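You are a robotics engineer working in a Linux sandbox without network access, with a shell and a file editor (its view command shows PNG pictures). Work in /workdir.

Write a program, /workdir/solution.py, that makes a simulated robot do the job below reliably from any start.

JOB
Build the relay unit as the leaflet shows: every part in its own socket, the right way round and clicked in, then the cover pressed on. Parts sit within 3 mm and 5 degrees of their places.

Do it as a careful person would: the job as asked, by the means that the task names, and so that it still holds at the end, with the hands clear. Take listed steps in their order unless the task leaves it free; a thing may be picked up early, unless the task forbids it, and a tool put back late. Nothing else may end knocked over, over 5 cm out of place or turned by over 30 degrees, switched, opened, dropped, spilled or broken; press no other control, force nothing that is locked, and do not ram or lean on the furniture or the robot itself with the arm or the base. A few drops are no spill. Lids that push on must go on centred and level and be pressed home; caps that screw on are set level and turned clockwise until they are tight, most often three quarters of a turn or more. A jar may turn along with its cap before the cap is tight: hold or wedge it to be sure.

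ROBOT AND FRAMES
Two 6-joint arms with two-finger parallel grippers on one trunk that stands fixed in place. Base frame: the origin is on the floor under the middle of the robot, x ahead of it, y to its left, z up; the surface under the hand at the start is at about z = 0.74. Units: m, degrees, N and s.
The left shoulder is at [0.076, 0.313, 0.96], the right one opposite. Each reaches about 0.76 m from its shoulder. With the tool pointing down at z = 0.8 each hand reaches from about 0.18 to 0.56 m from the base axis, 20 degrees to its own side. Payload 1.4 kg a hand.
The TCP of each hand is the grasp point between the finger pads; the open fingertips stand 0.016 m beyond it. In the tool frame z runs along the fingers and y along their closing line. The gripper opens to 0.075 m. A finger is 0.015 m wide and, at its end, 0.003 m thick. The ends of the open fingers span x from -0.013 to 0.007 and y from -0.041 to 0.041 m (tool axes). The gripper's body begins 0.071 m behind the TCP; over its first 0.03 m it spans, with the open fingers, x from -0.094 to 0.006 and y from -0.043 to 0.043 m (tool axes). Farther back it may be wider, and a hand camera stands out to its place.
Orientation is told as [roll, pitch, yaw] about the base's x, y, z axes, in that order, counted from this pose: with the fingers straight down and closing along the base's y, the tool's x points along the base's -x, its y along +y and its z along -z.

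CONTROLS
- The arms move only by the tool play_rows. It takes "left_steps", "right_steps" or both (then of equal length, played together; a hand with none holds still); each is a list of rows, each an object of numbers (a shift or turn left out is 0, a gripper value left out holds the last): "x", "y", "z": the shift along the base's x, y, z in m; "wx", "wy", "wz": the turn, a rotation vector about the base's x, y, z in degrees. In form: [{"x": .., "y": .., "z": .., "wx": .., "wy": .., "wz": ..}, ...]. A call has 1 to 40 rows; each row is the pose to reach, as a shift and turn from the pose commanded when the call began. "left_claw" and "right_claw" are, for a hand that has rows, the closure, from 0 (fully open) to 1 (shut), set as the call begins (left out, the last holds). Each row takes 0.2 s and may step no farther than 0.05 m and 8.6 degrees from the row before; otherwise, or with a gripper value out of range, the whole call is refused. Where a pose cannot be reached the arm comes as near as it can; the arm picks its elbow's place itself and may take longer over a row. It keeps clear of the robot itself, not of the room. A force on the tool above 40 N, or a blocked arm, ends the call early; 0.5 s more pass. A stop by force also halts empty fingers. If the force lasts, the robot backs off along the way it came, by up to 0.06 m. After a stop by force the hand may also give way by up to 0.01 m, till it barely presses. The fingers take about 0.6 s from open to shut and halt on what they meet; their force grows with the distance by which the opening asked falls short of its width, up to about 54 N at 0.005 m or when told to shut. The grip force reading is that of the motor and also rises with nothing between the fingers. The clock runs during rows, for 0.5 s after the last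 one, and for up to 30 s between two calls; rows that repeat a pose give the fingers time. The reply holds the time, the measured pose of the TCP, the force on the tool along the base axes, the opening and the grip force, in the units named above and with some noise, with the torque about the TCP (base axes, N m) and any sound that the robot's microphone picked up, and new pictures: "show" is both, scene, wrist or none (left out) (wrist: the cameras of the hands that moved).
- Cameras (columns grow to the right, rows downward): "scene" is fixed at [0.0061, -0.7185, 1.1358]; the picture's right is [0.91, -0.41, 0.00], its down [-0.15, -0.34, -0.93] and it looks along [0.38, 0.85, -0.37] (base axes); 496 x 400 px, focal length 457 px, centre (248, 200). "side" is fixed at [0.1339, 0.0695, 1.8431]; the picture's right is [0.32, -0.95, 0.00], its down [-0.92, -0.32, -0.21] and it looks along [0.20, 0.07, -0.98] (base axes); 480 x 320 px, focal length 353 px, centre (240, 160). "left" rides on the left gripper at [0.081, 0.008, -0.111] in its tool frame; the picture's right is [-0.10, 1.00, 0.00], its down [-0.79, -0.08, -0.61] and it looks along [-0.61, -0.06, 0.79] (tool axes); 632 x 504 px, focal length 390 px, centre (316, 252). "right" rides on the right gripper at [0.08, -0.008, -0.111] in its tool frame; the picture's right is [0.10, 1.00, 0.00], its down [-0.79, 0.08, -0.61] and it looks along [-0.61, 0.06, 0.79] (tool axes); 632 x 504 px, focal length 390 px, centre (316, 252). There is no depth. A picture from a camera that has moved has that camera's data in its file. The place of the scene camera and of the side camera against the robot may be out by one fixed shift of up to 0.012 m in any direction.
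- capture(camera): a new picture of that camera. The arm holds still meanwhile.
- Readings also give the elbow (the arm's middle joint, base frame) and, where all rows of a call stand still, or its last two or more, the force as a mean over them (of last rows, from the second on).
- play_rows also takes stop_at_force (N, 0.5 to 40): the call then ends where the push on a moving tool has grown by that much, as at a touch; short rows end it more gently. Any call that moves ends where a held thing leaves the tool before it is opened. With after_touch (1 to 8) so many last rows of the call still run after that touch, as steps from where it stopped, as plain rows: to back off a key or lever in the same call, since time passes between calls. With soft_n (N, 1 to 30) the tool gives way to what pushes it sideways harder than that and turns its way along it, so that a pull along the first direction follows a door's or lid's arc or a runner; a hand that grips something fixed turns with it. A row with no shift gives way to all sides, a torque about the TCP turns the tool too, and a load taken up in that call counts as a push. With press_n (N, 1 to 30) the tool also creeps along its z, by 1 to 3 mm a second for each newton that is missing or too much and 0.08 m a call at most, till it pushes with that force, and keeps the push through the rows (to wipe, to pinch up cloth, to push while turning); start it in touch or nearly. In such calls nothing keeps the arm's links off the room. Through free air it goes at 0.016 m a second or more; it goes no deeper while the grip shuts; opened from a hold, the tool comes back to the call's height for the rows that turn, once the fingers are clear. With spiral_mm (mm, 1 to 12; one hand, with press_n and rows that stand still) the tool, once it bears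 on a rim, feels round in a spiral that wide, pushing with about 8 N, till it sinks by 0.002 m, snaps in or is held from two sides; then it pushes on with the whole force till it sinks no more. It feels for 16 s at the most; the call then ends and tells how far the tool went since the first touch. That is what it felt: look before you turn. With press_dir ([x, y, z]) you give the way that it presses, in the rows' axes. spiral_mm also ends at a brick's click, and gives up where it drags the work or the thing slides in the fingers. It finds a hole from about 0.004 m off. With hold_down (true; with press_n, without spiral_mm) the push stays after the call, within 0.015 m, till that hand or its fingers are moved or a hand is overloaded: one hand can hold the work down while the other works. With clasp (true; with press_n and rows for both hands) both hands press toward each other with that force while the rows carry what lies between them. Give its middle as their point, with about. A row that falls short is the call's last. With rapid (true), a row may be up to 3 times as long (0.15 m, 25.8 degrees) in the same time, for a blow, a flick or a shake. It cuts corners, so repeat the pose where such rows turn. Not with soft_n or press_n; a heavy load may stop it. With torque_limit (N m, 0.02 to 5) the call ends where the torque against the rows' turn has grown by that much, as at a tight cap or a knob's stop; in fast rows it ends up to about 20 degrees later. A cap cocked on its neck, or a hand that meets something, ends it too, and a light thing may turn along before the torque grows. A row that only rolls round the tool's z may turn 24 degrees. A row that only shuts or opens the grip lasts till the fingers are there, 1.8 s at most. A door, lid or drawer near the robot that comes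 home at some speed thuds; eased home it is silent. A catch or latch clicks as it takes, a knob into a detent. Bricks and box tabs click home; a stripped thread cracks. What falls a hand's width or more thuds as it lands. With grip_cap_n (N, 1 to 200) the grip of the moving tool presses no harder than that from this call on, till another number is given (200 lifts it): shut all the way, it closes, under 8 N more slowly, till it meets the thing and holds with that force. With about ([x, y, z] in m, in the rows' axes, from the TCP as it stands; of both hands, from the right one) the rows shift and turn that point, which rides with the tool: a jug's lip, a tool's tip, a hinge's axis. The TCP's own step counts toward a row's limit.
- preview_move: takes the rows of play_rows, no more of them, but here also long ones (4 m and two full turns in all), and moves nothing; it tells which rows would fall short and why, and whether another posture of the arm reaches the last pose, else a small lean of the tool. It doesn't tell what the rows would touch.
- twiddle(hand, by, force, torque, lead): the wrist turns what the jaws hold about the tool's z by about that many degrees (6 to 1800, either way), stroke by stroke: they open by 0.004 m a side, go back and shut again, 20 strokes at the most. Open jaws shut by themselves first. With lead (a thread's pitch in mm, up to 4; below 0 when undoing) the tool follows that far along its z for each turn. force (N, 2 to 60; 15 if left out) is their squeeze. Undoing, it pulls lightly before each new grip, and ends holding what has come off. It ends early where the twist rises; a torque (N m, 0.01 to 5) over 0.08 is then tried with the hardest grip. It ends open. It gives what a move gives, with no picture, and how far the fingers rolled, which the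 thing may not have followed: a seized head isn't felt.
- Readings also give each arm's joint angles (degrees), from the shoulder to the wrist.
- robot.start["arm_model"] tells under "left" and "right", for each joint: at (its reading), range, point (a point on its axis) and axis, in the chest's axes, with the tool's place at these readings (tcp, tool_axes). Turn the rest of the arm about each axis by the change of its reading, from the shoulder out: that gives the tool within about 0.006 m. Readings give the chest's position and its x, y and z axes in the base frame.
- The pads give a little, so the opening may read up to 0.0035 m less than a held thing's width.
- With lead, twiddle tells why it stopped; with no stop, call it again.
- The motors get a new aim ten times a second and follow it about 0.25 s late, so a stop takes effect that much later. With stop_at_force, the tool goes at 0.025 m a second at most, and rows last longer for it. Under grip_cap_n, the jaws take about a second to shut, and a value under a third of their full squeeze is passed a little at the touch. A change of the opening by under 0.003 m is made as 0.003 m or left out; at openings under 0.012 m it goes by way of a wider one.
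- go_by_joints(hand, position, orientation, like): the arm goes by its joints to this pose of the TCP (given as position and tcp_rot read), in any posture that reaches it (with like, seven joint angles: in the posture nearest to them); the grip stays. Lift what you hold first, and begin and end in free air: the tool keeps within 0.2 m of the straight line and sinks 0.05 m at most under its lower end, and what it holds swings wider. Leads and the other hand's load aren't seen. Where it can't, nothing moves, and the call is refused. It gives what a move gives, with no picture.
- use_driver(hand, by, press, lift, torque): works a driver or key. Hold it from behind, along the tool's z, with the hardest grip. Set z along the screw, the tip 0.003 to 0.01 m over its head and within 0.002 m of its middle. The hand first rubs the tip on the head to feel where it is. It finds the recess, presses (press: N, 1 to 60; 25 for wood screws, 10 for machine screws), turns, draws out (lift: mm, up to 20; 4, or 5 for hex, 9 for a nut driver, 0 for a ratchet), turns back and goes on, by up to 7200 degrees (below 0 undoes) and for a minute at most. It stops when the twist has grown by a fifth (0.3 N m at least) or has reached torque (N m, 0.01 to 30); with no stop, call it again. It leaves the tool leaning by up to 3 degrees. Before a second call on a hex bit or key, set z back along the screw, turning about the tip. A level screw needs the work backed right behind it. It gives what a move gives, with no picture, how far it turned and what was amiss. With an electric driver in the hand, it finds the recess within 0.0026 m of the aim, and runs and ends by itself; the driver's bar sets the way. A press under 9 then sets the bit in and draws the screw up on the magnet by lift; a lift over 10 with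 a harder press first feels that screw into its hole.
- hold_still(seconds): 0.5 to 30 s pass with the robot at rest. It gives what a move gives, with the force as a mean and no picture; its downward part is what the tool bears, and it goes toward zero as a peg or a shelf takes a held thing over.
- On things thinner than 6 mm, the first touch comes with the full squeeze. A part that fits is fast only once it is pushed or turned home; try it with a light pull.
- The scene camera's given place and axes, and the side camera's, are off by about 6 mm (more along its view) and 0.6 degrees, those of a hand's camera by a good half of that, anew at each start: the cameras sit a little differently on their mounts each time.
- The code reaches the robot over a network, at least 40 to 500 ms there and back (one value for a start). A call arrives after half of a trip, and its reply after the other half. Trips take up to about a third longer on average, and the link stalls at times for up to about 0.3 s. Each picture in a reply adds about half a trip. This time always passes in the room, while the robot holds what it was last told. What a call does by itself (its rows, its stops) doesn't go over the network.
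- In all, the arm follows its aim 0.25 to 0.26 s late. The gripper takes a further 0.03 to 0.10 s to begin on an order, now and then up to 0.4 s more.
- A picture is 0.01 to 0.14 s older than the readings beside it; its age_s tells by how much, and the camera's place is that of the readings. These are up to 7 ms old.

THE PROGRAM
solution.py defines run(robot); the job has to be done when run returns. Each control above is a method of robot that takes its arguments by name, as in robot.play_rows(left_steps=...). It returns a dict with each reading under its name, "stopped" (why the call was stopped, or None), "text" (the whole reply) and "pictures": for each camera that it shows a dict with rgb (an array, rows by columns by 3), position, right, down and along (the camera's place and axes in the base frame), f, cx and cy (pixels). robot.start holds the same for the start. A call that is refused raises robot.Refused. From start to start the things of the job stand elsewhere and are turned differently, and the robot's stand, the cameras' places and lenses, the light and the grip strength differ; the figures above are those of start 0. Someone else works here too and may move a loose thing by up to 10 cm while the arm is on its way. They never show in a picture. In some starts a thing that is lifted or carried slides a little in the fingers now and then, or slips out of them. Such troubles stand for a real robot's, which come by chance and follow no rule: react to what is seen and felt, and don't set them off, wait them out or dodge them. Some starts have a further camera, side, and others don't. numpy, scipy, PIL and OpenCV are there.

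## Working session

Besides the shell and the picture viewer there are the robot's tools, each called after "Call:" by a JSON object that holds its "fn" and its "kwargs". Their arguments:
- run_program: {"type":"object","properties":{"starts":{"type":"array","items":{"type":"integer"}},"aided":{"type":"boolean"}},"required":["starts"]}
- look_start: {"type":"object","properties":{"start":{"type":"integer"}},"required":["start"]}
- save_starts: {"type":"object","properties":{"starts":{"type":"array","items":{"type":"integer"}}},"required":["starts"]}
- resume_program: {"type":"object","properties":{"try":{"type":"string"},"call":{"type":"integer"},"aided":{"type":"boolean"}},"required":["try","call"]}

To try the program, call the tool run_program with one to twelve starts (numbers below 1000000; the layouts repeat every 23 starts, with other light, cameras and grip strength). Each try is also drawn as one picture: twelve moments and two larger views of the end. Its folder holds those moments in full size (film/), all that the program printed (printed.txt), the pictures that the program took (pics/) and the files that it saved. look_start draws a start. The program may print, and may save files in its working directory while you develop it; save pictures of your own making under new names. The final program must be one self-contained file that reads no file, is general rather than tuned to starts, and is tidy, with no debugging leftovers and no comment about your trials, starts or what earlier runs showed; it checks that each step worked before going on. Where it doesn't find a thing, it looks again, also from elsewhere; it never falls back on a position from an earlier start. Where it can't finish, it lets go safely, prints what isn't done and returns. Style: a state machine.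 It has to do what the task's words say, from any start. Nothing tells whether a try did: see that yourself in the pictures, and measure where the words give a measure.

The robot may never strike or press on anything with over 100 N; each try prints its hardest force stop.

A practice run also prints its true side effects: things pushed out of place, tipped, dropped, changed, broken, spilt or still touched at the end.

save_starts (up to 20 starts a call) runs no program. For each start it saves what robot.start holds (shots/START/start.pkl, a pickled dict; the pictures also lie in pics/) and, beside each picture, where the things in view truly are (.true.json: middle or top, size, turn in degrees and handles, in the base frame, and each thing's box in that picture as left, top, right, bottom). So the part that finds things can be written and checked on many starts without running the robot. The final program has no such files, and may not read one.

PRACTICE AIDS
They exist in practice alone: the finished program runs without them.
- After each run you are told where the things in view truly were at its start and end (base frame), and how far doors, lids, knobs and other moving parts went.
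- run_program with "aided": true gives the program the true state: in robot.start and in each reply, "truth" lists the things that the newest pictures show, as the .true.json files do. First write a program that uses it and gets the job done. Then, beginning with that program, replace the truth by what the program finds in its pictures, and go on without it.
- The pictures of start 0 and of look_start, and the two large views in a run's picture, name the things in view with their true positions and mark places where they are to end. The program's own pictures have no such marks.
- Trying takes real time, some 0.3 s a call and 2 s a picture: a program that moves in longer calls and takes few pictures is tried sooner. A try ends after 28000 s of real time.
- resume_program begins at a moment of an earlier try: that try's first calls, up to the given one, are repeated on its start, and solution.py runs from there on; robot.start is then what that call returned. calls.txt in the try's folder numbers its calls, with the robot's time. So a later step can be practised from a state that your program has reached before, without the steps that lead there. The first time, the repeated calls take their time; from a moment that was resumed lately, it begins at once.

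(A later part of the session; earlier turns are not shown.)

```bash
cd /workdir; cat src/j_plan.py
```

```text
from i_reach import *

# ----------------------------------------------------------------------------- choosing grasps

LEAST_OPENING = 12.5


class Grasps:
    """Ways to hold a thing: the tool's pose in its frame, the number of the grip, its width, touch and cost."""

    def __init__(self, kind, pose, grip):
        self.kind, self.pose, self.grip = kind, pose, grip
        self.width, self.touch, self.cost = np.zeros(len(grip)), np.zeros((len(grip), 3)), np.zeros(len(grip))
        for number, (axis, solid) in enumerate(kind.grips):
            own, size = grip == number, solid.high - solid.low
            counts = np.where(np.arange(3) == axis, 1, np.clip(np.round(size), 3, 40)).astype(int)
            face = solid.low + size * (np.argwhere(np.ones(counts)) + 0.5) / counts
            x, _, z = np.moveaxis(carry_all(inverses(pose[own]), face), -1, 0)
            pad = np.clip(np.min([15.8 - z, 7.5 - x, (x + 17.3 - 0.89 * z) * 0.76, z + 12], 0) / 1.5, 0, 1) + 1e-9
            area = pad.mean(1) * size.prod() / size[axis]
            self.width[own], self.touch[own] = size[axis], pad @ face / pad.sum(1, keepdims=True)
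            self.cost[own] = (35 if kind.small else 150) / area

    def __getitem__(self, index):
        some = copy.copy(self)
        for name in ("pose", "grip", "width", "touch", "cost"):
            setattr(some, name, getattr(self, name)[index])
        return some

    def opened(self, by):
        return np.clip(self.width + by, LEAST_OPENING, OPEN)


@functools.lru_cache(maxsize=None)
def grasps_of(kind):
    poses, grips = [], []
    for number, (axis, solid) in enumerate(kind.grips):
        size, first, second = solid.high - solid.low, (axis + 1) % 3, (axis + 2) % 3
        counts = np.where(np.arange(3) == axis, 1, np.clip(np.round(size / 3.2), 2, 8) + 1).astype(int)
        tips = np.array(list(itertools.product(*(np.linspace(low, high, count) if count > 1 else [(low + high) / 2]
                                                 for low, high, count in zip(solid.low, solid.high, counts)))))
        for angle, flip in itertools.product(range(0, 360, 15), (0, 180)):
            rot = (spin(axis, angle) @ frame(np.eye(3)[:, [second, axis, first]]) @ spin(2, flip))[:3, :3]
            poses += [frame(rot, tip - rot @ TIP) for tip in tips]
            grips += [number] * len(tips)
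    grasps = Grasps(kind, np.array(poses), np.array(grips))
    grasps = grasps[grasps.cost < 1.8]
    skin = np.concatenate([solid.skin(3 if kind.small else 8) for solid in kind.solids])
    room = [gripper_distance(carry_all(inverses(some.pose), skin), some.width + 2.2).min(1)
            for some in (grasps[i:i + 200] for i in range(0, len(grasps.cost), 200))]
    return grasps[np.concatenate(room) > 1.0]


def way_out(poses):
    """The direction in which the tool leaves a thing on the bench: between upward and backward."""
    return unit(UP - poses[..., :3, 2])


def pair_room(giver, takers):
    """How far two grippers stay from each other while one takes a thing over from the other."""
    local = inverse(giver.pose) @ takers.pose
    room = np.where(local[:, 2, 2] < 0.65, 8.0, 0.0)
    for theirs, own, gap in ((0, 9, 0), (0, 0, 0), (8, 0, 0), (0, 9, 12), (8, 0, -12), (0, 9, 30), (8, 0, -30)):
        left = np.nonzero(room > 1.0)[0]
        poses = shift(z=max(-gap, 0)) @ local[left] @ shift(z=-max(gap, 0))
        widths = takers[left].opened(own) if own else takers.width[left]
        width = giver.opened(theirs) if theirs else giver.width
        gaps = gripper_distance(gripper_points(poses, widths), width) - CLOUD_PLAY
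        if gap == 0:
            gaps = np.minimum(gaps, gripper_distance(gripper_points(inverses(poses), width), widths) - CLOUD_PLAY)
        room[left] = np.minimum(room[left], gaps.min(1, initial=8.0))
    return room


class Plan:
    """An arm's grasp of a thing, the state that follows, the pose to bring the thing to, and the other arm's grasp."""

    def __init__(self, cost=np.inf, arm=None, grasp=None, state=None, pose=None, taker=None):
        self.cost, self.arm, self.grasp, self.state, self.pose, self.taker = cost, arm, grasp, state, pose, taker


class Planner:
    """Finds the cheapest way to get one thing into its seat.

    It shuns the failures, which are (arm, tool's pose) pairs; with less care it takes narrower margins.
    """

    HAND_OVER, SET_DOWN = 1.5, 2.5
    MEETING_TURNS = np.array([spin(2, yaw) @ spin(0, roll) @ spin(1, pitch) for yaw in range(-45, 46, 15)
                              for roll in range(-45, 46, 15) for pitch in range(0, 360, 15)])

    def __init__(self, scene, arms, thing, seat, failures, care):
        self.scene, self.arms, self.kind, self.seat = scene, arms, thing.kind, seat
        self.failures, self.care = failures, care
        self.solids = FURNITURE + scene.solids([thing])
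        self.grasps = grasps_of(self.kind)
        self.known = {}

    def remember(self, key, make):
            self.known[key] = make()

    def shunned(self, arm, poses):
        return sum(3 * np.exp(-(np.linalg.norm(poses[:, :3, 3] - pose[:3, 3], axis=1) / 60) ** 2
                              - np.square(poses[:, :3, :3] - pose[:3, :3]).sum((1, 2)) / 0.3)
                   for name, pose in self.failures if name == arm.name)

    def posture(self, arm, poses, backs):
        """Cost of the arm's posture and of its camera's view, at poses and on the way there."""
        eye = unit(poses[:, :3, :3] @ (inverse(arm.mount)[:3, 3] - TIP))
        costs = np.maximum(arm.strain(poses, self.care), arm.strain(moved(poses, backs), self.care) / 2)
        costs += 14 * np.maximum(0.65 - eye[:, 2], 0) ** 2 + self.shunned(arm, poses)
        return np.where(poses[:, 2, 2] < -0.5, costs + 2.5 * (1 + poses[:, 2, 2]), np.inf)

    def pick_costs(self, arm, pose, grasps, lying=None):
        """Cost of taking the thing from a pose, or of setting it down there, by each grasp, and how far to open.

        If it is lying otherwise, the closing fingers have to turn it into that pose.
        """
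        poses, spans = pose @ grasps.pose, grasps.width
        if lying is not None:
            spans = 2 * np.abs(carry_all(inverses(poses) @ lying, self.kind.skin)[..., 1]).max(1)
        costs, openings = self.posture(arm, poses, 30 * way_out(poses)) + grasps.cost, np.zeros(len(poses))
        solids = self.solids + [solid.at(pose if lying is None else lying) for solid in self.kind.solids]
        good = np.nonzero(np.isfinite(costs))[0]
        costs[good] += tight(arm.room(moved(poses[good], 2.2 * UP), grasps.width[good], self.solids, 6.0), 1.2) / 2
        good = np.nonzero(np.isfinite(costs))[0]
        extra = np.full(len(good), np.inf)
        for by in (14, 9, 6):
            some = np.nonzero(extra > (4 / by) ** 2)[0]
            places, opened = poses[good[some]], np.clip(spans[good[some]] + by, LEAST_OPENING, OPEN)
            rooms = [arm.room(moved(places, 2.2 * UP + gap * way_out(places)), opened, solids, 6.0) for gap in (0, 14)]
            cost = tight(np.minimum(*rooms), 1.2) / 2 + (4 / by) ** 2
            better = cost < extra[some]
            extra[some[better]], openings[good[some[better]]] = cost[better], opened[better]
        costs[good] += extra
        return costs, openings

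    def place_costs(self, arm, grasps):
        """Cost of putting the thing into its seat by each grasp, and the seat's twin that has this cost."""
        table = []
        for twin in self.kind.twins:
            poses = self.seat @ twin @ grasps.pose
            lever = np.linalg.norm(grasps.touch[:, :2], axis=1) / (0.4 * self.kind.radius)
            costs = self.posture(arm, poses, (self.kind.depth + 22) * UP) + grasps.cost + lever ** 2
            costs += np.maximum(arm.softness(poses) - 4.2, 0) ** 2
            for openings, lift in ((grasps.width, 0), (grasps.opened(6), 0), (grasps.opened(6), 14)):
                good = np.nonzero(np.isfinite(costs))[0]
                room = arm.room(moved(poses[good], lift * UP), openings[good], self.solids, 8.0)
                costs[good] += tight(room, 1.2, self.care) / 2
            table.append(costs)
        return np.min(table, 0), np.argmin(table, 0)

    def meeting(self, arm, giver, taker):
        """Cost and pose of the thing at which the other arm can take it over."""
        other = self.arms[OTHER[arm.name]]
        across = unit(SIDE[arm.name] * (taker.pose[:3, 2] - giver.pose[:3, 2]))
        square = unit(np.cross(across, giver.pose[:3, 0] + 0.3 * giver.pose[:3, 1]))
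        turns = self.MEETING_TURNS @ frame([square, across, np.cross(square, across)]) @ shift(*-self.kind.shape.middle)
        poses = np.concatenate([shift(x, y, TABLE + z) @ turns for x, y, z in (
            (330, 0, 80), (330, 0, 130), (330, 0, 190), (400, 0, 130), (340, 70, 130), (340, -70, 130))])
        costs = (poses[:, 2, 3] - TABLE) / 400
        for hand, grasp, back in ((arm, giver, 0), (other, taker, 0), (arm, giver, 50), (other, taker, 60)):
            good = np.nonzero(np.isfinite(costs))[0]
            costs[good] += hand.strain(poses[good] @ grasp.pose @ shift(z=-back)) / 2
        good = np.argsort(costs)[:min(250, np.isfinite(costs).sum())]
        if len(good) == 0:
            return np.inf, None
        own, theirs = poses[good] @ giver.pose, poses[good] @ taker.pose
        room = np.min([arm.room(own, giver.opened(8), self.solids, 40), other.room(theirs, taker.opened(9), self.solids, 40),
                       clearance(carry_all(poses[good], self.kind.skin), 0.0, self.solids, 40),
                       limb_room(arm, own, other, theirs)], 0)
        costs = costs[good] + tight(room, 14) / 2
        return costs.min(), poses[good[costs.argmin()]]

    def takers(self, arm):
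        """Grasps by which an arm can insert the thing, and their costs."""
        def make():
            costs = self.place_costs(arm, self.grasps)[0]
            chosen = varied(self.grasps, costs, 300, 3.0)
            return self.grasps[chosen], costs[chosen]

        return self.remember(arm.name, make)

    def hand_over(self, arm, grasp):
        """The cheapest hand-overs from a grasp, as (cost without the meeting, taker) pairs."""
        def make():
            takers, costs = self.takers(self.arms[OTHER[arm.name]])
            costs = costs + self.HAND_OVER + 1.5 * tight(pair_room(grasp, takers), 1.3)
            return [(costs[k], takers[k]) for k in varied(takers, costs, 5, 1e3)]

        return self.remember((arm.name, np.round(grasp.pose, 2).tobytes()), make)

    def onward(self, starts, best):
        """The cheapest plan that inserts or hands over, for (arm, grasps, costs so far) triples, if it beats best."""
        pairs = []
        for arm, grasps, costs in starts:
            ends, twins = self.place_costs(arm, grasps)
            i = np.argmin(costs + ends)
            if costs[i] + ends[i] < best.cost:
                best = Plan(costs[i] + ends[i], arm, grasps[i], "insert", self.seat @ self.kind.twins[twins[i]])
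        for arm, grasps, costs in starts:
            least = self.takers(self.arms[OTHER[arm.name]])[1].min(initial=np.inf) + self.HAND_OVER
            for i in varied(grasps, costs, 120, 3.0):
                if costs[i] + least < min([best.cost] + [pair.cost + 1 for pair in pairs]):
                    pairs += [Plan(costs[i] + cost, arm, grasps[i], "hand over", None, taker)
                              for cost, taker in self.hand_over(arm, grasps[i])]
        for plan in sorted(pairs, key=lambda pair: pair.cost)[:60]:
            if plan.cost + 0.3 < best.cost:
                key = (plan.arm.name, np.round(np.r_[plan.grasp.pose[:3, :3], plan.taker.pose[:3, :3]] * 9).astype(int).tobytes())
                cost, _ = self.remember(key, lambda: self.meeting(plan.arm, plan.grasp, plan.taker))
                plan.cost += cost
                best = min(best, plan, key=lambda one: one.cost)
        return best

    def picks(self, pose, lying=None):
        """For each arm that can take the thing from a pose: the arm, its grasps and their costs."""
        def make():
            some = self.grasps[(pose @ self.grasps.pose)[:, 2, 2] < -0.5]
            tips = gripper_points(pose @ some.pose, some.width)[:, CLOUD[:, 2] > 12, 2].min(1)
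            rise = np.maximum(carry(pose, self.kind.skin)[:, 2].min() - tips, 0)
            upward = pose[2, :3] - (some.pose[:, :3, 1] @ pose[2, :3])[:, None] * some.pose[:, :3, 1]
            some = Grasps(self.kind, moved(some.pose, rise[:, None] * upward), some.grip)
            return some[some.cost < 5]

        grasps, starts = self.remember(np.round(pose[2, :3] + 2, 4).tobytes(), make), []
        for arm in self.arms.values():
            costs = self.pick_costs(arm, pose, grasps, lying)[0]
            good = np.isfinite(costs)
            if good.any():
                starts.append((arm, grasps[good], costs[good]))
        return starts

    def rough_pick(self, pose):
        """The cheapest pick in which the fingers turn the thing; the plan's pose is the turned one."""
        best, level = Plan(), levelled(self.kind, pose, range(6))
        for degrees in (0, 13, -13, 26, -26, 38, -38):
            square = turned(self.kind, level, spin(2, degrees)[:3, :3])
            for arm, grasps, costs in self.picks(square, pose):
                axes = np.array([axis for axis, _ in self.kind.grips])[grasps.grip]
                slope = np.degrees(np.arcsin(np.abs(pose[2, axes])))
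                costs = costs + (degrees / 22) ** 2 + (slope / 12) ** 2
                best = min(best, Plan(costs.min(), arm, grasps[costs.argmin()], "pick", square), key=lambda plan: plan.cost)
        return best

    def pulls(self, pose):
        """Shifts along the bench that bring a part nearer and into the open, the best first."""
        points, middle = carry(pose, self.kind.skin), carry(pose, self.kind.shape.middle)
        pulls = np.array([spin(2, angle)[:3, 0] * mm for angle in range(0, 360, 20) for mm in (24, 40, 60, 85, 110)])
        swept = points + UP * (1.5 + max(0, TABLE - points[:, 2].min()))
        obstacles, shares = self.solids[len(FURNITURE):], np.linspace(0.1, 1, 10)
        free = np.min([clearance(swept + share * pulls[:, None], 0.0, obstacles, 5.0) for share in shares], 0) > 0
        reach = np.min([np.linalg.norm((middle + pulls - shoulder(name))[:, :2], axis=1) for name in SIDE], 0)
        room = np.min([clearance(swept + pulls[:, None], 0.0, [solid for solid in obstacles if solid.high[2] > middle[2]], 16.0),
                       [self.scene.on_mat(point) - 10 for point in middle + pulls]], 0)
        costs = np.maximum(reach - 470, 0) / 20 + (16 - room) / 8 + np.linalg.norm(pulls, axis=1) / 150
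        return sorted(zip(costs[free], pulls[free]), key=lambda pair: pair[0])

    def drag(self, pose):
        """The cheapest way to rake a part elsewhere with the shut fingers, as (arm, tool's pose, pull), or None.

        The fingertips go down behind the part, or else on its far edge, or else on its top.
        """
        points, middle = carry(pose, self.kind.skin), carry(pose, self.kind.shape.middle)
        own, line = [solid.at(pose) for solid in self.kind.solids], middle + np.arange(25, 0, -0.25)[:, None] * UP
        top, low = line[np.argmax(clearance(line[:, None], 0.0, own, 1.0) < 0.5), 2], points[:, 2].min()
        grid = np.array(list(itertools.product((-20, 0, 20), range(0, 66, 4), range(-112, 113, 28))))
        best, pulls = (np.inf, None), self.pulls(pose)[:30]
        for arm in self.arms.values():
            x, y, _ = middle - shoulder(arm.name)
            turns = spins(2, math.degrees(math.atan2(y, x)) + grid[:, 0]) @ spins(1, 180 - grid[:, 1]) @ spins(2, grid[:, 2])
            turns = moved(turns, -np.c_[(turns[:, :3, :3] @ TIP)[:, :2], gripper_points(turns, 0)[:, CLOUD[:, 2] > 12, 2].min(1)])
            for base, pull in pulls:
                extent = ((middle - points) @ unit(pull)).max()
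                for extra, back, height in ((0, extent + 7, low + 3), (0.5, extent + 2, max(top - 3, low + 3)), (1.5, 0, top)):
                    if base + extra > best[0]:
                        break
                    poses = moved(turns, np.r_[(middle - back * unit(pull))[:2], height])
                    stations = [poses, moved(poses, pull / 2), moved(poses, pull), moved(poses, 12 * UP)]
                    costs = np.max([arm.strain(places, 0.3) for places in stations], 0) / 3 + grid[:, 1] / 60
                    costs += base + extra + self.shunned(arm, poses)
                    good = np.nonzero(costs < best[0])[0]
                    rooms = [arm.room(places[good], 0, self.solids, 8.0) for places in stations]
                    rooms += [arm.room(moved(places[good], (low + 1 - height) * UP), 0, self.solids[len(FURNITURE):], 8.0)
                              for places in stations[1:3]]
                    costs = costs[good] + tight(np.min(rooms, 0), 1.5) / 2
                    if costs.min(initial=np.inf) < best[0]:
                        best = (costs.min(), (arm, poses[good[costs.argmin()]], pull))
        return best[1]

    def free_spots(self):
        """Places on the mat, within easy reach of both arms or of one, that have room round them."""
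        points = np.array([(x, y, TABLE + 4) for x in range(240, 421, 15) for y in range(-240, 241, 15)
                           if self.scene.on_mat((x, y)) > 25 + self.kind.radius / 2], float)
        room = clearance(points[:, None], self.kind.radius, self.solids[len(FURNITURE):], 45.0)
        spots = []
        for middle in (0, 110, -110):
            costs = tight(room, 6) + (45 - room) / 25 + (np.hypot(points[:, 0] - 300, points[:, 1] - middle) / 110) ** 2
            if np.isfinite(costs).any() and all(np.linalg.norm(points[costs.argmin()] - spot) > 50 for spot in spots):
                spots.append(points[costs.argmin()])
        return spots

    def set_downs(self, starts, best):
        """The cheapest plan that sets the thing down to be taken anew, if it beats best."""
        options = []
        for spot, stand, yaw in itertools.product(self.free_spots(), self.kind.stands, range(0, 360, 30)):
            pose = spin(2, yaw) @ RESTING[stand] @ shift(*-self.kind.shape.middle)
            pose = shift(spot[0], spot[1], TABLE - carry(pose, self.kind.shape.points)[:, 2].min()) @ pose
            for arm, grasps, costs in starts:
                chosen = varied(grasps, np.where((pose @ grasps.pose)[:, 2, 2] < -0.5, costs, np.inf), 25)
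                if len(chosen):
                    totals = costs[chosen] + self.pick_costs(arm, pose, grasps[chosen])[0] / 2 + self.SET_DOWN
                    options.append(Plan(totals.min(), arm, grasps[chosen[totals.argmin()]], "set down", pose))
        least = min(self.takers(arm)[1].min(initial=np.inf) for arm in self.arms.values()) + 0.5
        for plan in sorted(options, key=lambda option: option.cost)[:60]:
            if plan.cost + least < best.cost:
                rest = self.onward(self.picks(plan.pose), Plan(best.cost - plan.cost))
                if rest.arm:
                    plan.cost += rest.cost
                    best = plan
        return best

    def plan(self, starts):
        best = self.set_downs(starts, self.onward(starts, Plan()))
        if best.state == "hand over":
            best.pose = self.meeting(best.arm, best.grasp, best.taker)[1]
        return best


def varied(grasps, costs, count, cell=6.0):
    """Numbers of the cheapest grasps, the best first, of which no two have the same turn and nearly the same place."""
    order = np.argsort(costs)[:np.isfinite(costs).sum()]
    keys = np.c_[np.round(grasps.pose[order, :3, 1:3].reshape(-1, 6) * 9), np.round(grasps.touch[order] / cell)]
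    return order[np.sort(np.unique(keys, axis=0, return_index=True)[1])[:count]]
```

```bash
cd /workdir; cat src/i_reach.py src/h_scene.py
```

```text
from h_scene import *

# ----------------------------------------------------------------------------- room to move

TIP = np.array([1.4, 0.0, 16.0])
BODY = [box(104, 116, -93, -59, -42), box(64, 64, -190, -93, -44), box(50, 56, -143, -93, 88), box(90, 26, -136, -112, 25)]
# Balls that stand for the limbs: number of the link, place in it, radius.
LIMBS = ([(1, (0, 0, z), 48) for z in (140, 200, 264)] + [(2, (-55, 0, z), 42) for z in (50, 110, 170)]
         + [(3, (0, 0, 0), 45), (4, (0, 0, 0), 42), (6, (-42, 0, -85), 70), (6, (88, 0, -118), 38)])
LIMB_RADII = np.array([radius for _, _, radius in LIMBS], float)
FOREARM = slice(3, 8)


def gripper_cloud():
    """Points on the gripper, the play that each needs, and the side of the finger that carries it (0: none)."""
    rows = []
    for z in (16, 13, 9.5, 5.5, 1, -4, -10, -17, -25, -35, -47):
        front, back, inner, outer = (np.interp(-z, -FINGER[:, 0], column) for column in FINGER.T[1:])
        for x in np.linspace(back, front, min(6, math.ceil((front - back) / 4) + 1)):
            rows += [(x, side * y, z, 0.03 * (16 - z), side) for side in (-1, 1) for y in (inner, outer)]
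    rows += [(*point, 3, 0) for solid in BODY for point in solid.skin(45)]
    rows = np.array(rows, np.float32)
    return rows[:, :3], rows[:, 3], rows[:, 4]


CLOUD, CLOUD_PLAY, CLOUD_SIDE = gripper_cloud()


def carry_all(poses, points):
    """carry for an array of poses."""
    poses = poses.astype(np.float32)
    return points.astype(np.float32) @ poses[:, :3, :3].transpose(0, 2, 1) + poses[:, None, :3, 3]


def inverses(poses):
    out = np.tile(np.eye(4), (len(poses), 1, 1))
    out[:, :3, :3] = poses[:, :3, :3].transpose(0, 2, 1)
    out[:, :3, 3:] = -out[:, :3, :3] @ poses[:, :3, 3:]
    return out


def moved(poses, offsets):
    out = poses.copy()
    out[..., :3, 3] += offsets
    return out


def gripper_points(poses, openings):
    spread = np.multiply.outer(np.broadcast_to(openings, len(poses)) / 2, CLOUD_SIDE).astype(np.float32)
    return carry_all(poses, CLOUD) + spread[..., None] * poses[:, None, :3, 1].astype(np.float32)


def gripper_distance(points, openings):
    """A lower bound of the distance from the gripper, for sets of points in its frame."""
    x, y, z = np.ascontiguousarray(np.moveaxis(points, -1, 0))
    y, depth = np.abs(y), 16 - z
    across = y - np.reshape(openings, (-1, 1)).astype(np.float32) / 2
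    back, outer = np.minimum(-3.2 - 0.89 * depth, 36.3 - 1.65 * depth), np.maximum(2.1 + 0.175 * depth, 0.42 * depth - 4.8)
    least = functools.reduce(np.maximum, (-depth, depth - 78, x - 8, (back - x) * 0.76, -across, across - outer))
    for solid in BODY:
        (left, _, low), (right, side, high) = solid.low.tolist(), solid.high.tolist()
        least = np.minimum(least, functools.reduce(np.maximum, (left - x, x - right, y - side, low - z, z - high)))
    return least


def limb_points(hand, joints):
    chain = links(hand, joints)
    return np.stack([chain[link][..., :3, :] @ (*place, 1) for link, place, _ in LIMBS], -2)


def strain(joints, care=1.0):
    """Cost of postures: none in the middle of the joints' ranges, infinite near their ends and with a straight elbow."""
    margins = np.minimum(joints - LOW_LIMIT, HIGH_LIMIT - joints)
    possible = (margins.min(-1) > 3 * care) & (joints[..., 2] > 20 + 12 * care)
    margins[..., 2] = np.minimum(margins[..., 2], (joints[..., 2] - 26) * 0.55)
    margins[..., 4] = (margins[..., 4] - 6) * 0.6
    return np.where(possible, (np.maximum(20 - margins, 0) ** 2).sum(-1) / 100, np.inf)


def tight(room, least, care=1.0):
    """Cost of having little room."""
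    return np.where(room >= least * care, (1.3 * least / np.maximum(room, least / 3)) ** 2, np.inf)


class Arm:
    """One arm: its readings, the pose that it aims at, its camera's mount and what it holds."""

    def __init__(self, name, calibration):
        self.name, self.calibration = name, calibration
        self.reading = self.aim = self.mount = None
        self.opening, self.shut, self.force, self.gain = OPEN, False, np.zeros(3), np.ones(3)
        self.held = self.grasp = None

    @property
    def tool(self):
        return self.calibration.true_pose(self.name, joints_for(self.name, self.reading))

    @property
    def home(self):
        return shift(280, SIDE[self.name] * 430, TABLE + 210) @ spin(2, SIDE[self.name] * 30) @ spin(1, 180)

    def joints(self, poses):
        return joints_for(self.name, inverse(self.calibration.foot_error(self.name)) @ poses)

    def poses(self, joints):
        return self.calibration.foot_error(self.name) @ links(self.name, joints)[-1]

    def angles(self, poses):
        """The joint angles as the motors count them."""
        return self.joints(poses) - self.calibration.errors[self.name][:6]

    def strain(self, poses, care=1.0):
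        return strain(self.angles(poses), care)

    def softness(self, poses):
        """How many mm the arm gives for each newton that pushes up on the fingertips."""
        chain, tips = links(self.name, self.joints(poses)), poses[:, :3, :3] @ TIP + poses[:, :3, 3]
        levers = [np.cross(link[:, :3, axis], tips - link[:, :3, 3])[:, 2] for link, (axis, _) in zip(chain, JOINT_AXES)]
        return (1 / JOINT_STIFFNESS) @ np.square(levers) / 1000

    def room(self, poses, openings, solids, far=15.0):
        """How far the gripper and the limbs stay from solids at each pose."""
        limbs = limb_points(self.name, self.joints(poses))[:, FOREARM]
        return np.minimum(clearance(gripper_points(poses, openings), CLOUD_PLAY, solids, far),
                          clearance(limbs, LIMB_RADII[FOREARM], solids, far))

    def load_room(self, poses, solids, far=15.0):
        """The same for the thing that is held."""
        if self.held is None:
            return np.full(len(poses), far)
        return clearance(carry_all(poses @ inverse(self.grasp.pose), self.held.kind.skin), 0.0, solids, far)

    def room_to(self, other, poses):
        """How far it stays from the other arm."""
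        points = gripper_points(inverse(other.tool) @ poses, self.opening)
        grippers = (gripper_distance(points, other.opening) - CLOUD_PLAY).min(1)
        return np.minimum(grippers, limb_room(self, poses, other, other.tool[None]))

    def courses(self, start, goal):
        """Ways by the joints from one pose to another, raised more and more, as functions of the share done."""
        first, last = self.joints(start), self.joints(goal)

        def course(lift, back, shares):
            poses = self.poses(first + shares[:, None] * (last - first))
            inward = unit((shoulder(self.name) - poses[:, :3, 3]) * (1, 1, 0))
            rise = lift * np.sin(math.pi / 2 * np.minimum(1, 4 * np.minimum(shares, 1 - shares)))
            return moved(poses, rise[:, None] * (UP + back * inward))

        return [functools.partial(course, 0, 0)] + [
            functools.partial(course, lift, back) for lift in (30, 70, 120) for back in (0, 0.5, 1.2)]

    def way(self, start, goal, groups, other, wanted):
        """Poses along a way that keeps the wanted room to each group of solids, except near its ends; or None."""
        shares = np.linspace(0, 1, 61)
        for course in self.courses(start, goal):
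            poses = course(shares)
            room = np.array([np.minimum(self.room(poses, self.opening, solids, 30), self.load_room(poses, solids, 30))
                             for solids in groups] + [self.room_to(other, poses)])
            gone, left = (np.linalg.norm(poses[:, :3, 3] - pose[:3, 3], axis=1) for pose in (start, goal))
            first, last = np.minimum(room[:, :1], wanted) - 1.5, np.minimum(room[:, -1:], wanted) - 1.5
            needed = np.minimum(wanted, np.minimum(first + gone * wanted / 150, last + left * wanted / 150))
            joints = self.angles(poses)
            low, high = np.min([LOW_LIMIT + 3, *joints[[0, -1]]], 0), np.max([HIGH_LIMIT - 3, *joints[[0, -1]]], 0)
            if (room >= needed).all() and (joints > low - 1).all() and (joints < high + 1).all() and joints[:, 2].min() > 9:
                steps = np.array([apart(a, b) for a, b in zip(poses, poses[1:])]) / (34, 6.5)
                effort = np.r_[0, np.cumsum(np.maximum(steps.max(1), np.abs(np.diff(joints, axis=0)).max(1) / 9) + 1e-6)]
                marks = np.linspace(0, effort[-1], math.ceil(effort[-1]) + 1)[1:]
                return list(course(np.interp(marks, effort, shares)))
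        return None

    def viewpoints(self, point, distance, solids, earlier):
        """Tool poses from which the camera sees a point beyond the fingers, and their costs.

        Views from the earlier camera places cost more.
        """
        x, y, _ = point - shoulder(self.name)
        grid = np.array(list(itertools.product(range(-60, 61, 20), range(-30, 41, 10), range(-90, 91, 30), (1, 1.25, 1.6))))
        turns = spins(2, grid[:, 0]) @ spins(1, 180 - grid[:, 1]) @ spins(2, grid[:, 0] + grid[:, 2])
        turns = spin(2, math.degrees(math.atan2(y, x))) @ turns
        camera = inverse(self.mount)
        ray = camera[:3, :3] @ unit((0, -0.31, 1))
        sight = turns[:, :3, :3] @ ray
        eyes = point - sight * distance * grid[:, 3:]
        poses = moved(turns, eyes - turns[:, :3, :3] @ camera[:3, 3])
        costs = self.strain(poses) + 5 * (grid[:, 3] - 1) + 12 * (sight[:, 2] + 0.88) ** 2 + (grid[:, 2] / 150) ** 2
        for eye in earlier:
            costs += 5 * np.exp(-(np.linalg.norm(sight - unit(point - eye), axis=1) / 0.45) ** 2)
        good = np.argsort(costs)[:min(200, np.isfinite(costs).sum())]
        lines = point - sight[good, None] * np.linspace(12, 150, 30)[:, None]
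        blocked = clearance(lines, 0.0, [solid for solid in solids if solid.distance(point[None])[0] > 3], 8.0) < 2
        return poses[good], costs[good] + 4 * blocked + tight(self.room(poses[good], self.opening, solids, 30), 14)


def limb_room(arm, poses, other, other_poses):
    """How far the limbs of two arms stay from each other and from the other gripper."""
    own, theirs = limb_points(arm.name, arm.joints(poses)), limb_points(other.name, other.joints(other_poses))
    gaps = np.linalg.norm(own[:, :, None] - theirs[:, None], axis=3) - LIMB_RADII - LIMB_RADII[:, None]
    gaps[:, -2:, -2:] = np.inf
    return gaps.min((1, 2))
from g_parts import *

# ----------------------------------------------------------------------------- what is where


FURNITURE = [box(3000, 3000, TABLE - 200, TABLE), box(360, 890, 835, 920, 4), box(90, 90, 895, 1000, 60, 300),
             box(90, 90, 895, 1000, 60, -300)]


def turned(kind, pose, rot):
    """A thing's pose after a turn about its middle."""
    middle = carry(pose, kind.shape.middle)
    return frame(rot, middle - rot @ middle) @ pose


def levelled(kind, pose, stands):
    """The nearest pose in which a thing lies flat, in one of some ways."""
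    up = max((pose[:3, :3] @ RESTING[stand][2, :3] for stand in stands), key=lambda up: up[2])
    return turned(kind, pose, turn(unit(np.cross(up, UP)) * math.acos(min(1, up[2]))))


class Thing:
    def __init__(self, kind, pose):
        self.kind, self.pose = kind, pose
        self.in_hand = False

    @property
    def middle(self):
        return carry(self.pose, self.kind.shape.middle)

    def solids(self):
        return [solid.at(self.pose) for solid in self.kind.solids]


class Part(Thing):
    """A small part, with all the guesses that may still explain it."""

    def __init__(self, guesses):
        super().__init__(None, None)
        self.settle(guesses)

    def settle(self, guesses):
        self.guesses = []
        for guess in sorted(guesses, key=lambda guess: -guess.score):
            if all(not guess.same(other) for other in self.guesses):
                self.guesses.append(guess)
        best = self.guesses[0]
        self.guesses = [guess for guess in self.guesses[:6] if guess.score > best.score - 900]
        self.kind, self.pose = best.kind, best.pose
        self.lead = min([best.score - guess.score for guess in self.guesses[1:]], default=900)
        self.plausible = best.quality > 0.6 and best.latest > 0


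def balance(view):
    """Set a view's colour gain from the mat in it; tell whether it showed enough of the mat."""
    colours = view.smooth[::4, ::4][view.free()[::4, ::4] > 0]
    red, green, blue = colours.T
    colours = colours[(blue > 1.08 * red) & (blue < 1.7 * red) & (green > 100)]
    if len(colours) > 1500:
        gain = np.median(colours, 0) / MAT
        view.gain = gain / math.sqrt(gain.mean())
    return len(colours) > 1500


class Scene:
    """The fixtures on the bench and the loose things, as far as they are known."""

    TRAYS = ((LEFT_TRAY, 70, 283), (RIGHT_TRAY, 65, -278))

    def __init__(self):
        self.calibration = Calibration()
        self.fixtures, self.things, self.mat = {}, [], None

    def everything(self, but=()):
        return [thing for thing in [*self.fixtures.values(), *self.things] if thing not in but]

    def shapes(self, but=()):
        return [(thing.kind.shape, thing.pose) for thing in self.everything(but)]

    def solids(self, but=()):
        return [solid for thing in self.everything(but) for solid in thing.solids()]

    def floors(self, points):
        """Height of what a part would lie on at each point."""
        heights = np.arange(TABLE + 60, TABLE - 0.1, -0.5)
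        lines = (points[:, None] * (1, 1, 0) + heights[:, None] * UP).reshape(-1, 1, 3)
        solids = FURNITURE[:1] + self.solids([thing for thing in self.things if thing.kind.small])
        return heights[(clearance(lines, 0.0, solids, 1.0).reshape(len(points), -1) < 0.01).argmax(1)]

    def floor(self, point):
        return self.floors(point[None])[0]

    def place_views(self, views):
        for view in views:
            view.tool = self.calibration.true_pose(view.hand, view.joints)
            view.pose = view.tool @ inverse(view.mount)

    def recalibrate(self, views):
        self.calibration.solve()
        self.place_views(views)
        for name, pose in self.calibration.marks.items():
            self.fixtures[name].pose = pose

    def sight(self, view, name, mm, tries):
        """Find a fixture in a view, if enough of it is there, and note it for the calibration."""
        fixture = self.fixtures[name]
        shape, pose = fixture.kind.shape, fixture.pose
        if self.calibration.has_seen(name, view) or share_seen(view, shape, pose) < 0.55:
            return
        fit = fit_widely(shape, pose, view, mm, mm / 4, 0.8, tries)
        if fit.quality > (0.77 if fixture.kind is NEST else 0.7) and fit.count > 100:
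            self.calibration.sight(name, view, fit)

    def add_fixture(self, kind, pose):
        self.calibration.add_mark(kind.name, pose)
        self.fixtures[kind.name] = Thing(kind, self.calibration.marks[kind.name])

    def find_nest(self, views, hand):
        """Find the nest in one hand's views and get a first calibration of that arm from it."""
        own, known = [view for view in views if view.hand == hand], self.fixtures.get("nest")
        near, radius = (known.pose[:3, 3], 70) if known else ((480, 40, TABLE), 200)
        hints = [(*search_mosaic(mosaic([view]), NEST.shape, near, radius, range(-106, -73, 4)), view) for view in own]
        for pose, _, view in sorted(hints, key=lambda hint: -hint[1])[:8]:
            fit = fit_widely(NEST.shape, pose, view, 8, 2, 0.8, 8)
            if fit.quality > 0.77 and share_seen(view, NEST.shape, fit.pose) > 0.5:
                if not known:
                    self.add_fixture(NEST, fit.pose)
                self.calibration.sight("nest", view, fit)
                self.recalibrate(views)
                for other in own:
                    self.sight(other, "nest", 4, 3)
                    self.recalibrate(views)
                return True
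        return False

    def find_fixtures(self, views):
        """Find the trays, the board's rest, the leaflet and the mat's outline, and calibrate on them."""
        nest, plan = self.fixtures["nest"].pose, mosaic(views)
        for kind, x, y in self.TRAYS:
            pose, score = search_mosaic(plan, kind.shape, (nest[0, 3] + x, nest[1, 3] + y, TABLE), 80, range(-120, -59, 3))
            if score > 0.45:
                self.add_fixture(kind, pose)
        for view in views:
            for name in self.calibration.marks:
                self.sight(view, name, 3, 2)
            self.recalibrate(views)
        self.find_rest(views)
        plan = mosaic(views, TABLE)
        leaflet = find_leaflet(plan, nest)
        if leaflet is None:
            leaflet = shift(nest[0, 3] + 185, nest[1, 3], TABLE) @ spin(2, -90)
        self.fixtures["leaflet"] = Thing(LEAFLET, leaflet)
        grey, u, v = grey_and_tint(plan.smooth)
        level, a, b = grey_and_tint(MAT)
        matte = (np.hypot(u / grey - a / level, v / grey - b / level) < 0.07) & (grey > 0.7 * level) & plan.covered
        self.mat = cv2.convexHull(plan.ground(largest_patch(matte, 5), TABLE)[:, :2].astype(np.float32))

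    def find_rest(self, views):
        near = carry(shift(*self.fixtures["nest"].pose[:2, 3]), (-129, 277, TABLE))
        pose, score = search_mosaic(mosaic(views), REST.shape, near, 80, range(-120, -59, 3))
        if score > 0.35:
            self.fixtures["rest"] = Thing(REST, pose)

    def replace(self, kind, pose):
        """Note where the only thing of a kind now is (None: unknown)."""
        self.things = [thing for thing in self.things if thing.kind is not kind]
        if pose is not None:
            self.things.append(Thing(kind, pose))
            return self.things[-1]

    def find_board(self, views):
        plan = mosaic(views, TABLE + 16)
        patch = largest_patch(cv2.blur(greenness(plan.smooth), (11, 11)) > 6, 15)
        if len(patch) > 500:
            near = plan.ground(patch.mean(0), TABLE + 16)
            pose, _ = search_mosaic(plan, BOARD.shape, near, 50, range(0, 360, 5), greenness)
            for view in sorted(views, key=lambda view: -share_seen(view, BOARD.shape, pose))[:4]:
                for way in (pose, pose @ spin(2, 180)):
                    fit = fit_widely(BOARD.shape, way, view, 6, 4, 0.8, 5)
                    if fit.quality > 0.75:
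                        return self.replace(BOARD, fit.pose)
        return self.replace(BOARD, None)

    def find_cover(self, views):
        """Look for two thin dark lines side by side."""
        others = self.shapes([thing for thing in self.things if thing.kind is COVER])
        best = Fit(None, None, 0.72, [])
        for pose in strip_pairs(views, others):
            for view in sorted(views, key=lambda view: -strips_shown(view, pose))[:2]:
                fit = fit_pose(COVER.shape, pose, [view], (10, 5, 3, 2), pose, stiffness((8, 4, 1.5), (0.5, 0.5, 4)), blind=2)
                if fit.quality > best.quality and fit.count > 40:
                    best = fit
            if best.quality > 0.8:
                break
        return self.replace(COVER, best.pose)

    def on_mat(self, point):
        """How far inside the mat's outline a point lies."""
        return cv2.pointPolygonTest(self.mat, (float(point[0]), float(point[1])), True)

    def blobs(self, view, but=()):
        """Patches of a part's colour that no known thing explains, as (area, colour, point on the bench)."""
        small = view.shrunk(2)
        paints = expected_paints(small, self.shapes(but), (0, 0, *small.size))
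        rgb, names = small.smooth / small.gain, list(PAINT)
        hidden = widen((paints == -2) | (paints == names.index("paper")), 3)
        masks = {}
        for colour in ("orange", "blue", "red", "yellow", "green"):
            similar = np.nonzero(likeness(list(PAINT.values()), colour) > 0.02)[0]
            masks[colour] = (likeness(rgb, colour) > 0.55) & ~widen(np.isin(paints, similar), 3) & ~hidden
        grey = cv2.cvtColor(view.smooth, cv2.COLOR_RGB2GRAY)
        ripple = cv2.resize(np.abs(grey - cv2.GaussianBlur(grey, (0, 0), 1.5)), paints.shape[::-1], interpolation=cv2.INTER_AREA)
        hidden |= widen(np.isin(paints, [names.index("frame"), names.index("finger")]), 2)
        plain = ~widen(np.any(list(masks.values()), 0) | hidden, 2) & ~widen(cv2.Laplacian(paints.astype(np.float32), -1) != 0, 1)
        masks["fin"] = cv2.blur(((ripple > 3) & plain & (likeness(rgb, "metal") > 0.3)).astype(np.float32), (7, 7)) > 0.5
        found = []
        for colour, mask in masks.items():
            _, _, stats, centres = cv2.connectedComponentsWithStats(cv2.morphologyEx(mask.astype(np.uint8), cv2.MORPH_CLOSE, None))
            for (*_, pixels), centre in zip(stats[1:], centres[1:]):
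                point = small.ground(centre, TABLE + 10)
                distance = np.linalg.norm(point - view.pose[:3, 3])
                area = pixels * (carry(inverse(view.pose), point)[2] / small.focal) ** 2
                if 35 < area < 2500 and pixels > 8 and distance < 650 and self.on_mat(point) > (5 if colour == "fin" else -15):
                    found.append((area, colour, point))
        return found

    def evidence(self, view, middle, radius, but):
        return Evidence(view, middle, radius, self.shapes(but))

    def identify(self, view, colour, point, closely):
        """The guesses that explain a patch of colour, the best first."""
        kinds = [kind for kind in SMALL_KINDS if kind.colour == colour or (kind.colour, colour) == ("orange", "yellow")]
        pixel = view.project(point)
        floor = self.floor(view.ground(pixel, self.floor(point) + 8))
        evidence = self.evidence(view, view.ground(pixel, floor + 8), max(kind.radius for kind in kinds), ())
        if not evidence.valid or evidence.shown < 0.9 or (colour == "fin" and evidence.odd > 0.15):
            return []
        guesses = []
        for kind in kinds:
            for pose in lying_poses(kind, evidence, floor, closely):
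                guess = Guess(kind, pose, about_middle(kind, pose, (8, 8, 3), (8, 8, 15)))
                guesses.append(guess.follow(view, evidence, 0.1, False))
        return guesses

    def find_parts(self, view, centre, radius, closely):
        """Add the parts that a view shows round a point and that aren't known yet."""
        tried = []
        while True:
            blobs = [(area, colour, point) for area, colour, point in self.blobs(view)
                     if np.linalg.norm((point - centre)[:2]) < radius
                     and all(colour != old or np.linalg.norm(point - place) > 10 for old, place in tried)]
            if not blobs:
                return
            _, colour, point = max(blobs, key=lambda blob: blob[0] * (0.05 if blob[1] == "fin" else 1))
            tried.append((colour, point))
            guesses = self.identify(view, colour, point, closely)
            if guesses:
                part = Part(guesses)
                if part.plausible and all(np.linalg.norm(part.middle - other.middle) > 9 for other in self.things):
                    self.rest(part, view)
                    self.things.append(part)

    def review(self, part, view):
        """Weigh a part's guesses by one more view; tell whether the view shows it."""
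        evidence = self.evidence(view, part.middle, part.kind.radius, [part])
        if not evidence.valid:
            return False
        part.settle([guess.follow(view, evidence, 1.5, True) for guess in part.guesses])
        self.rest(part, view)
        return part.plausible

    def in_sight(self, thing, view):
        """Whether no other known thing stands between a camera and a thing."""
        line = thing.middle + unit(view.pose[:3, 3] - thing.middle) * np.linspace(6, 120, 40)[:, None]
        return clearance(line[None], 0.0, self.solids([thing]), 5.0)[0] > 1.5

    def refresh(self, view):
        """Forget the loose parts that a view ought to show and doesn't, and add those that are new."""
        for thing in [thing for thing in self.things if thing.kind.small and not thing.in_hand]:
            if np.linalg.norm(thing.middle - view.pose[:3, 3]) < 330 and self.in_sight(thing, view):
                evidence = self.evidence(view, thing.middle, thing.kind.radius, [thing])
                if evidence.valid and evidence.shown > 0.9:
                    score, pose = evidence.slide(thing.kind.shape, thing.pose)
                    if score < 0 or apart(pose, thing.pose)[0] > 6:
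                        trace("gone", view, thing.kind.shape, thing.pose, score)  # dev
                        self.things.remove(thing)
        self.find_parts(view, view.pose[:3, 3], 300, False)

    def rest(self, thing, view):
        """Lay a thing flat, if it nearly lies so, and move a part along a view's ray toward what it must lie on."""
        flat = levelled(thing.kind, thing.pose, thing.kind.stands)
        if apart(flat, thing.pose)[1] < (6 if thing.kind.small else 1.5):
            thing.pose = flat
        if thing.kind.small and thing.pose[2, 2] < 0.95:
            points, ray = carry(thing.pose, thing.kind.skin), thing.middle - view.pose[:3, 3]
            lowest = points[:, 2].min()
            rise = min(self.floors(points[points[:, 2] < lowest + 2]) - lowest, key=lambda rise: abs(rise - 1))
            height_doubt = ray[2] * np.linalg.norm(ray) / (500 * thing.kind.radius)
            if -2.5 < rise < 4:
                thing.pose = shift(*ray * rise / ray[2] * height_doubt ** 2 / (height_doubt ** 2 + 1.4)) @ thing.pose
```

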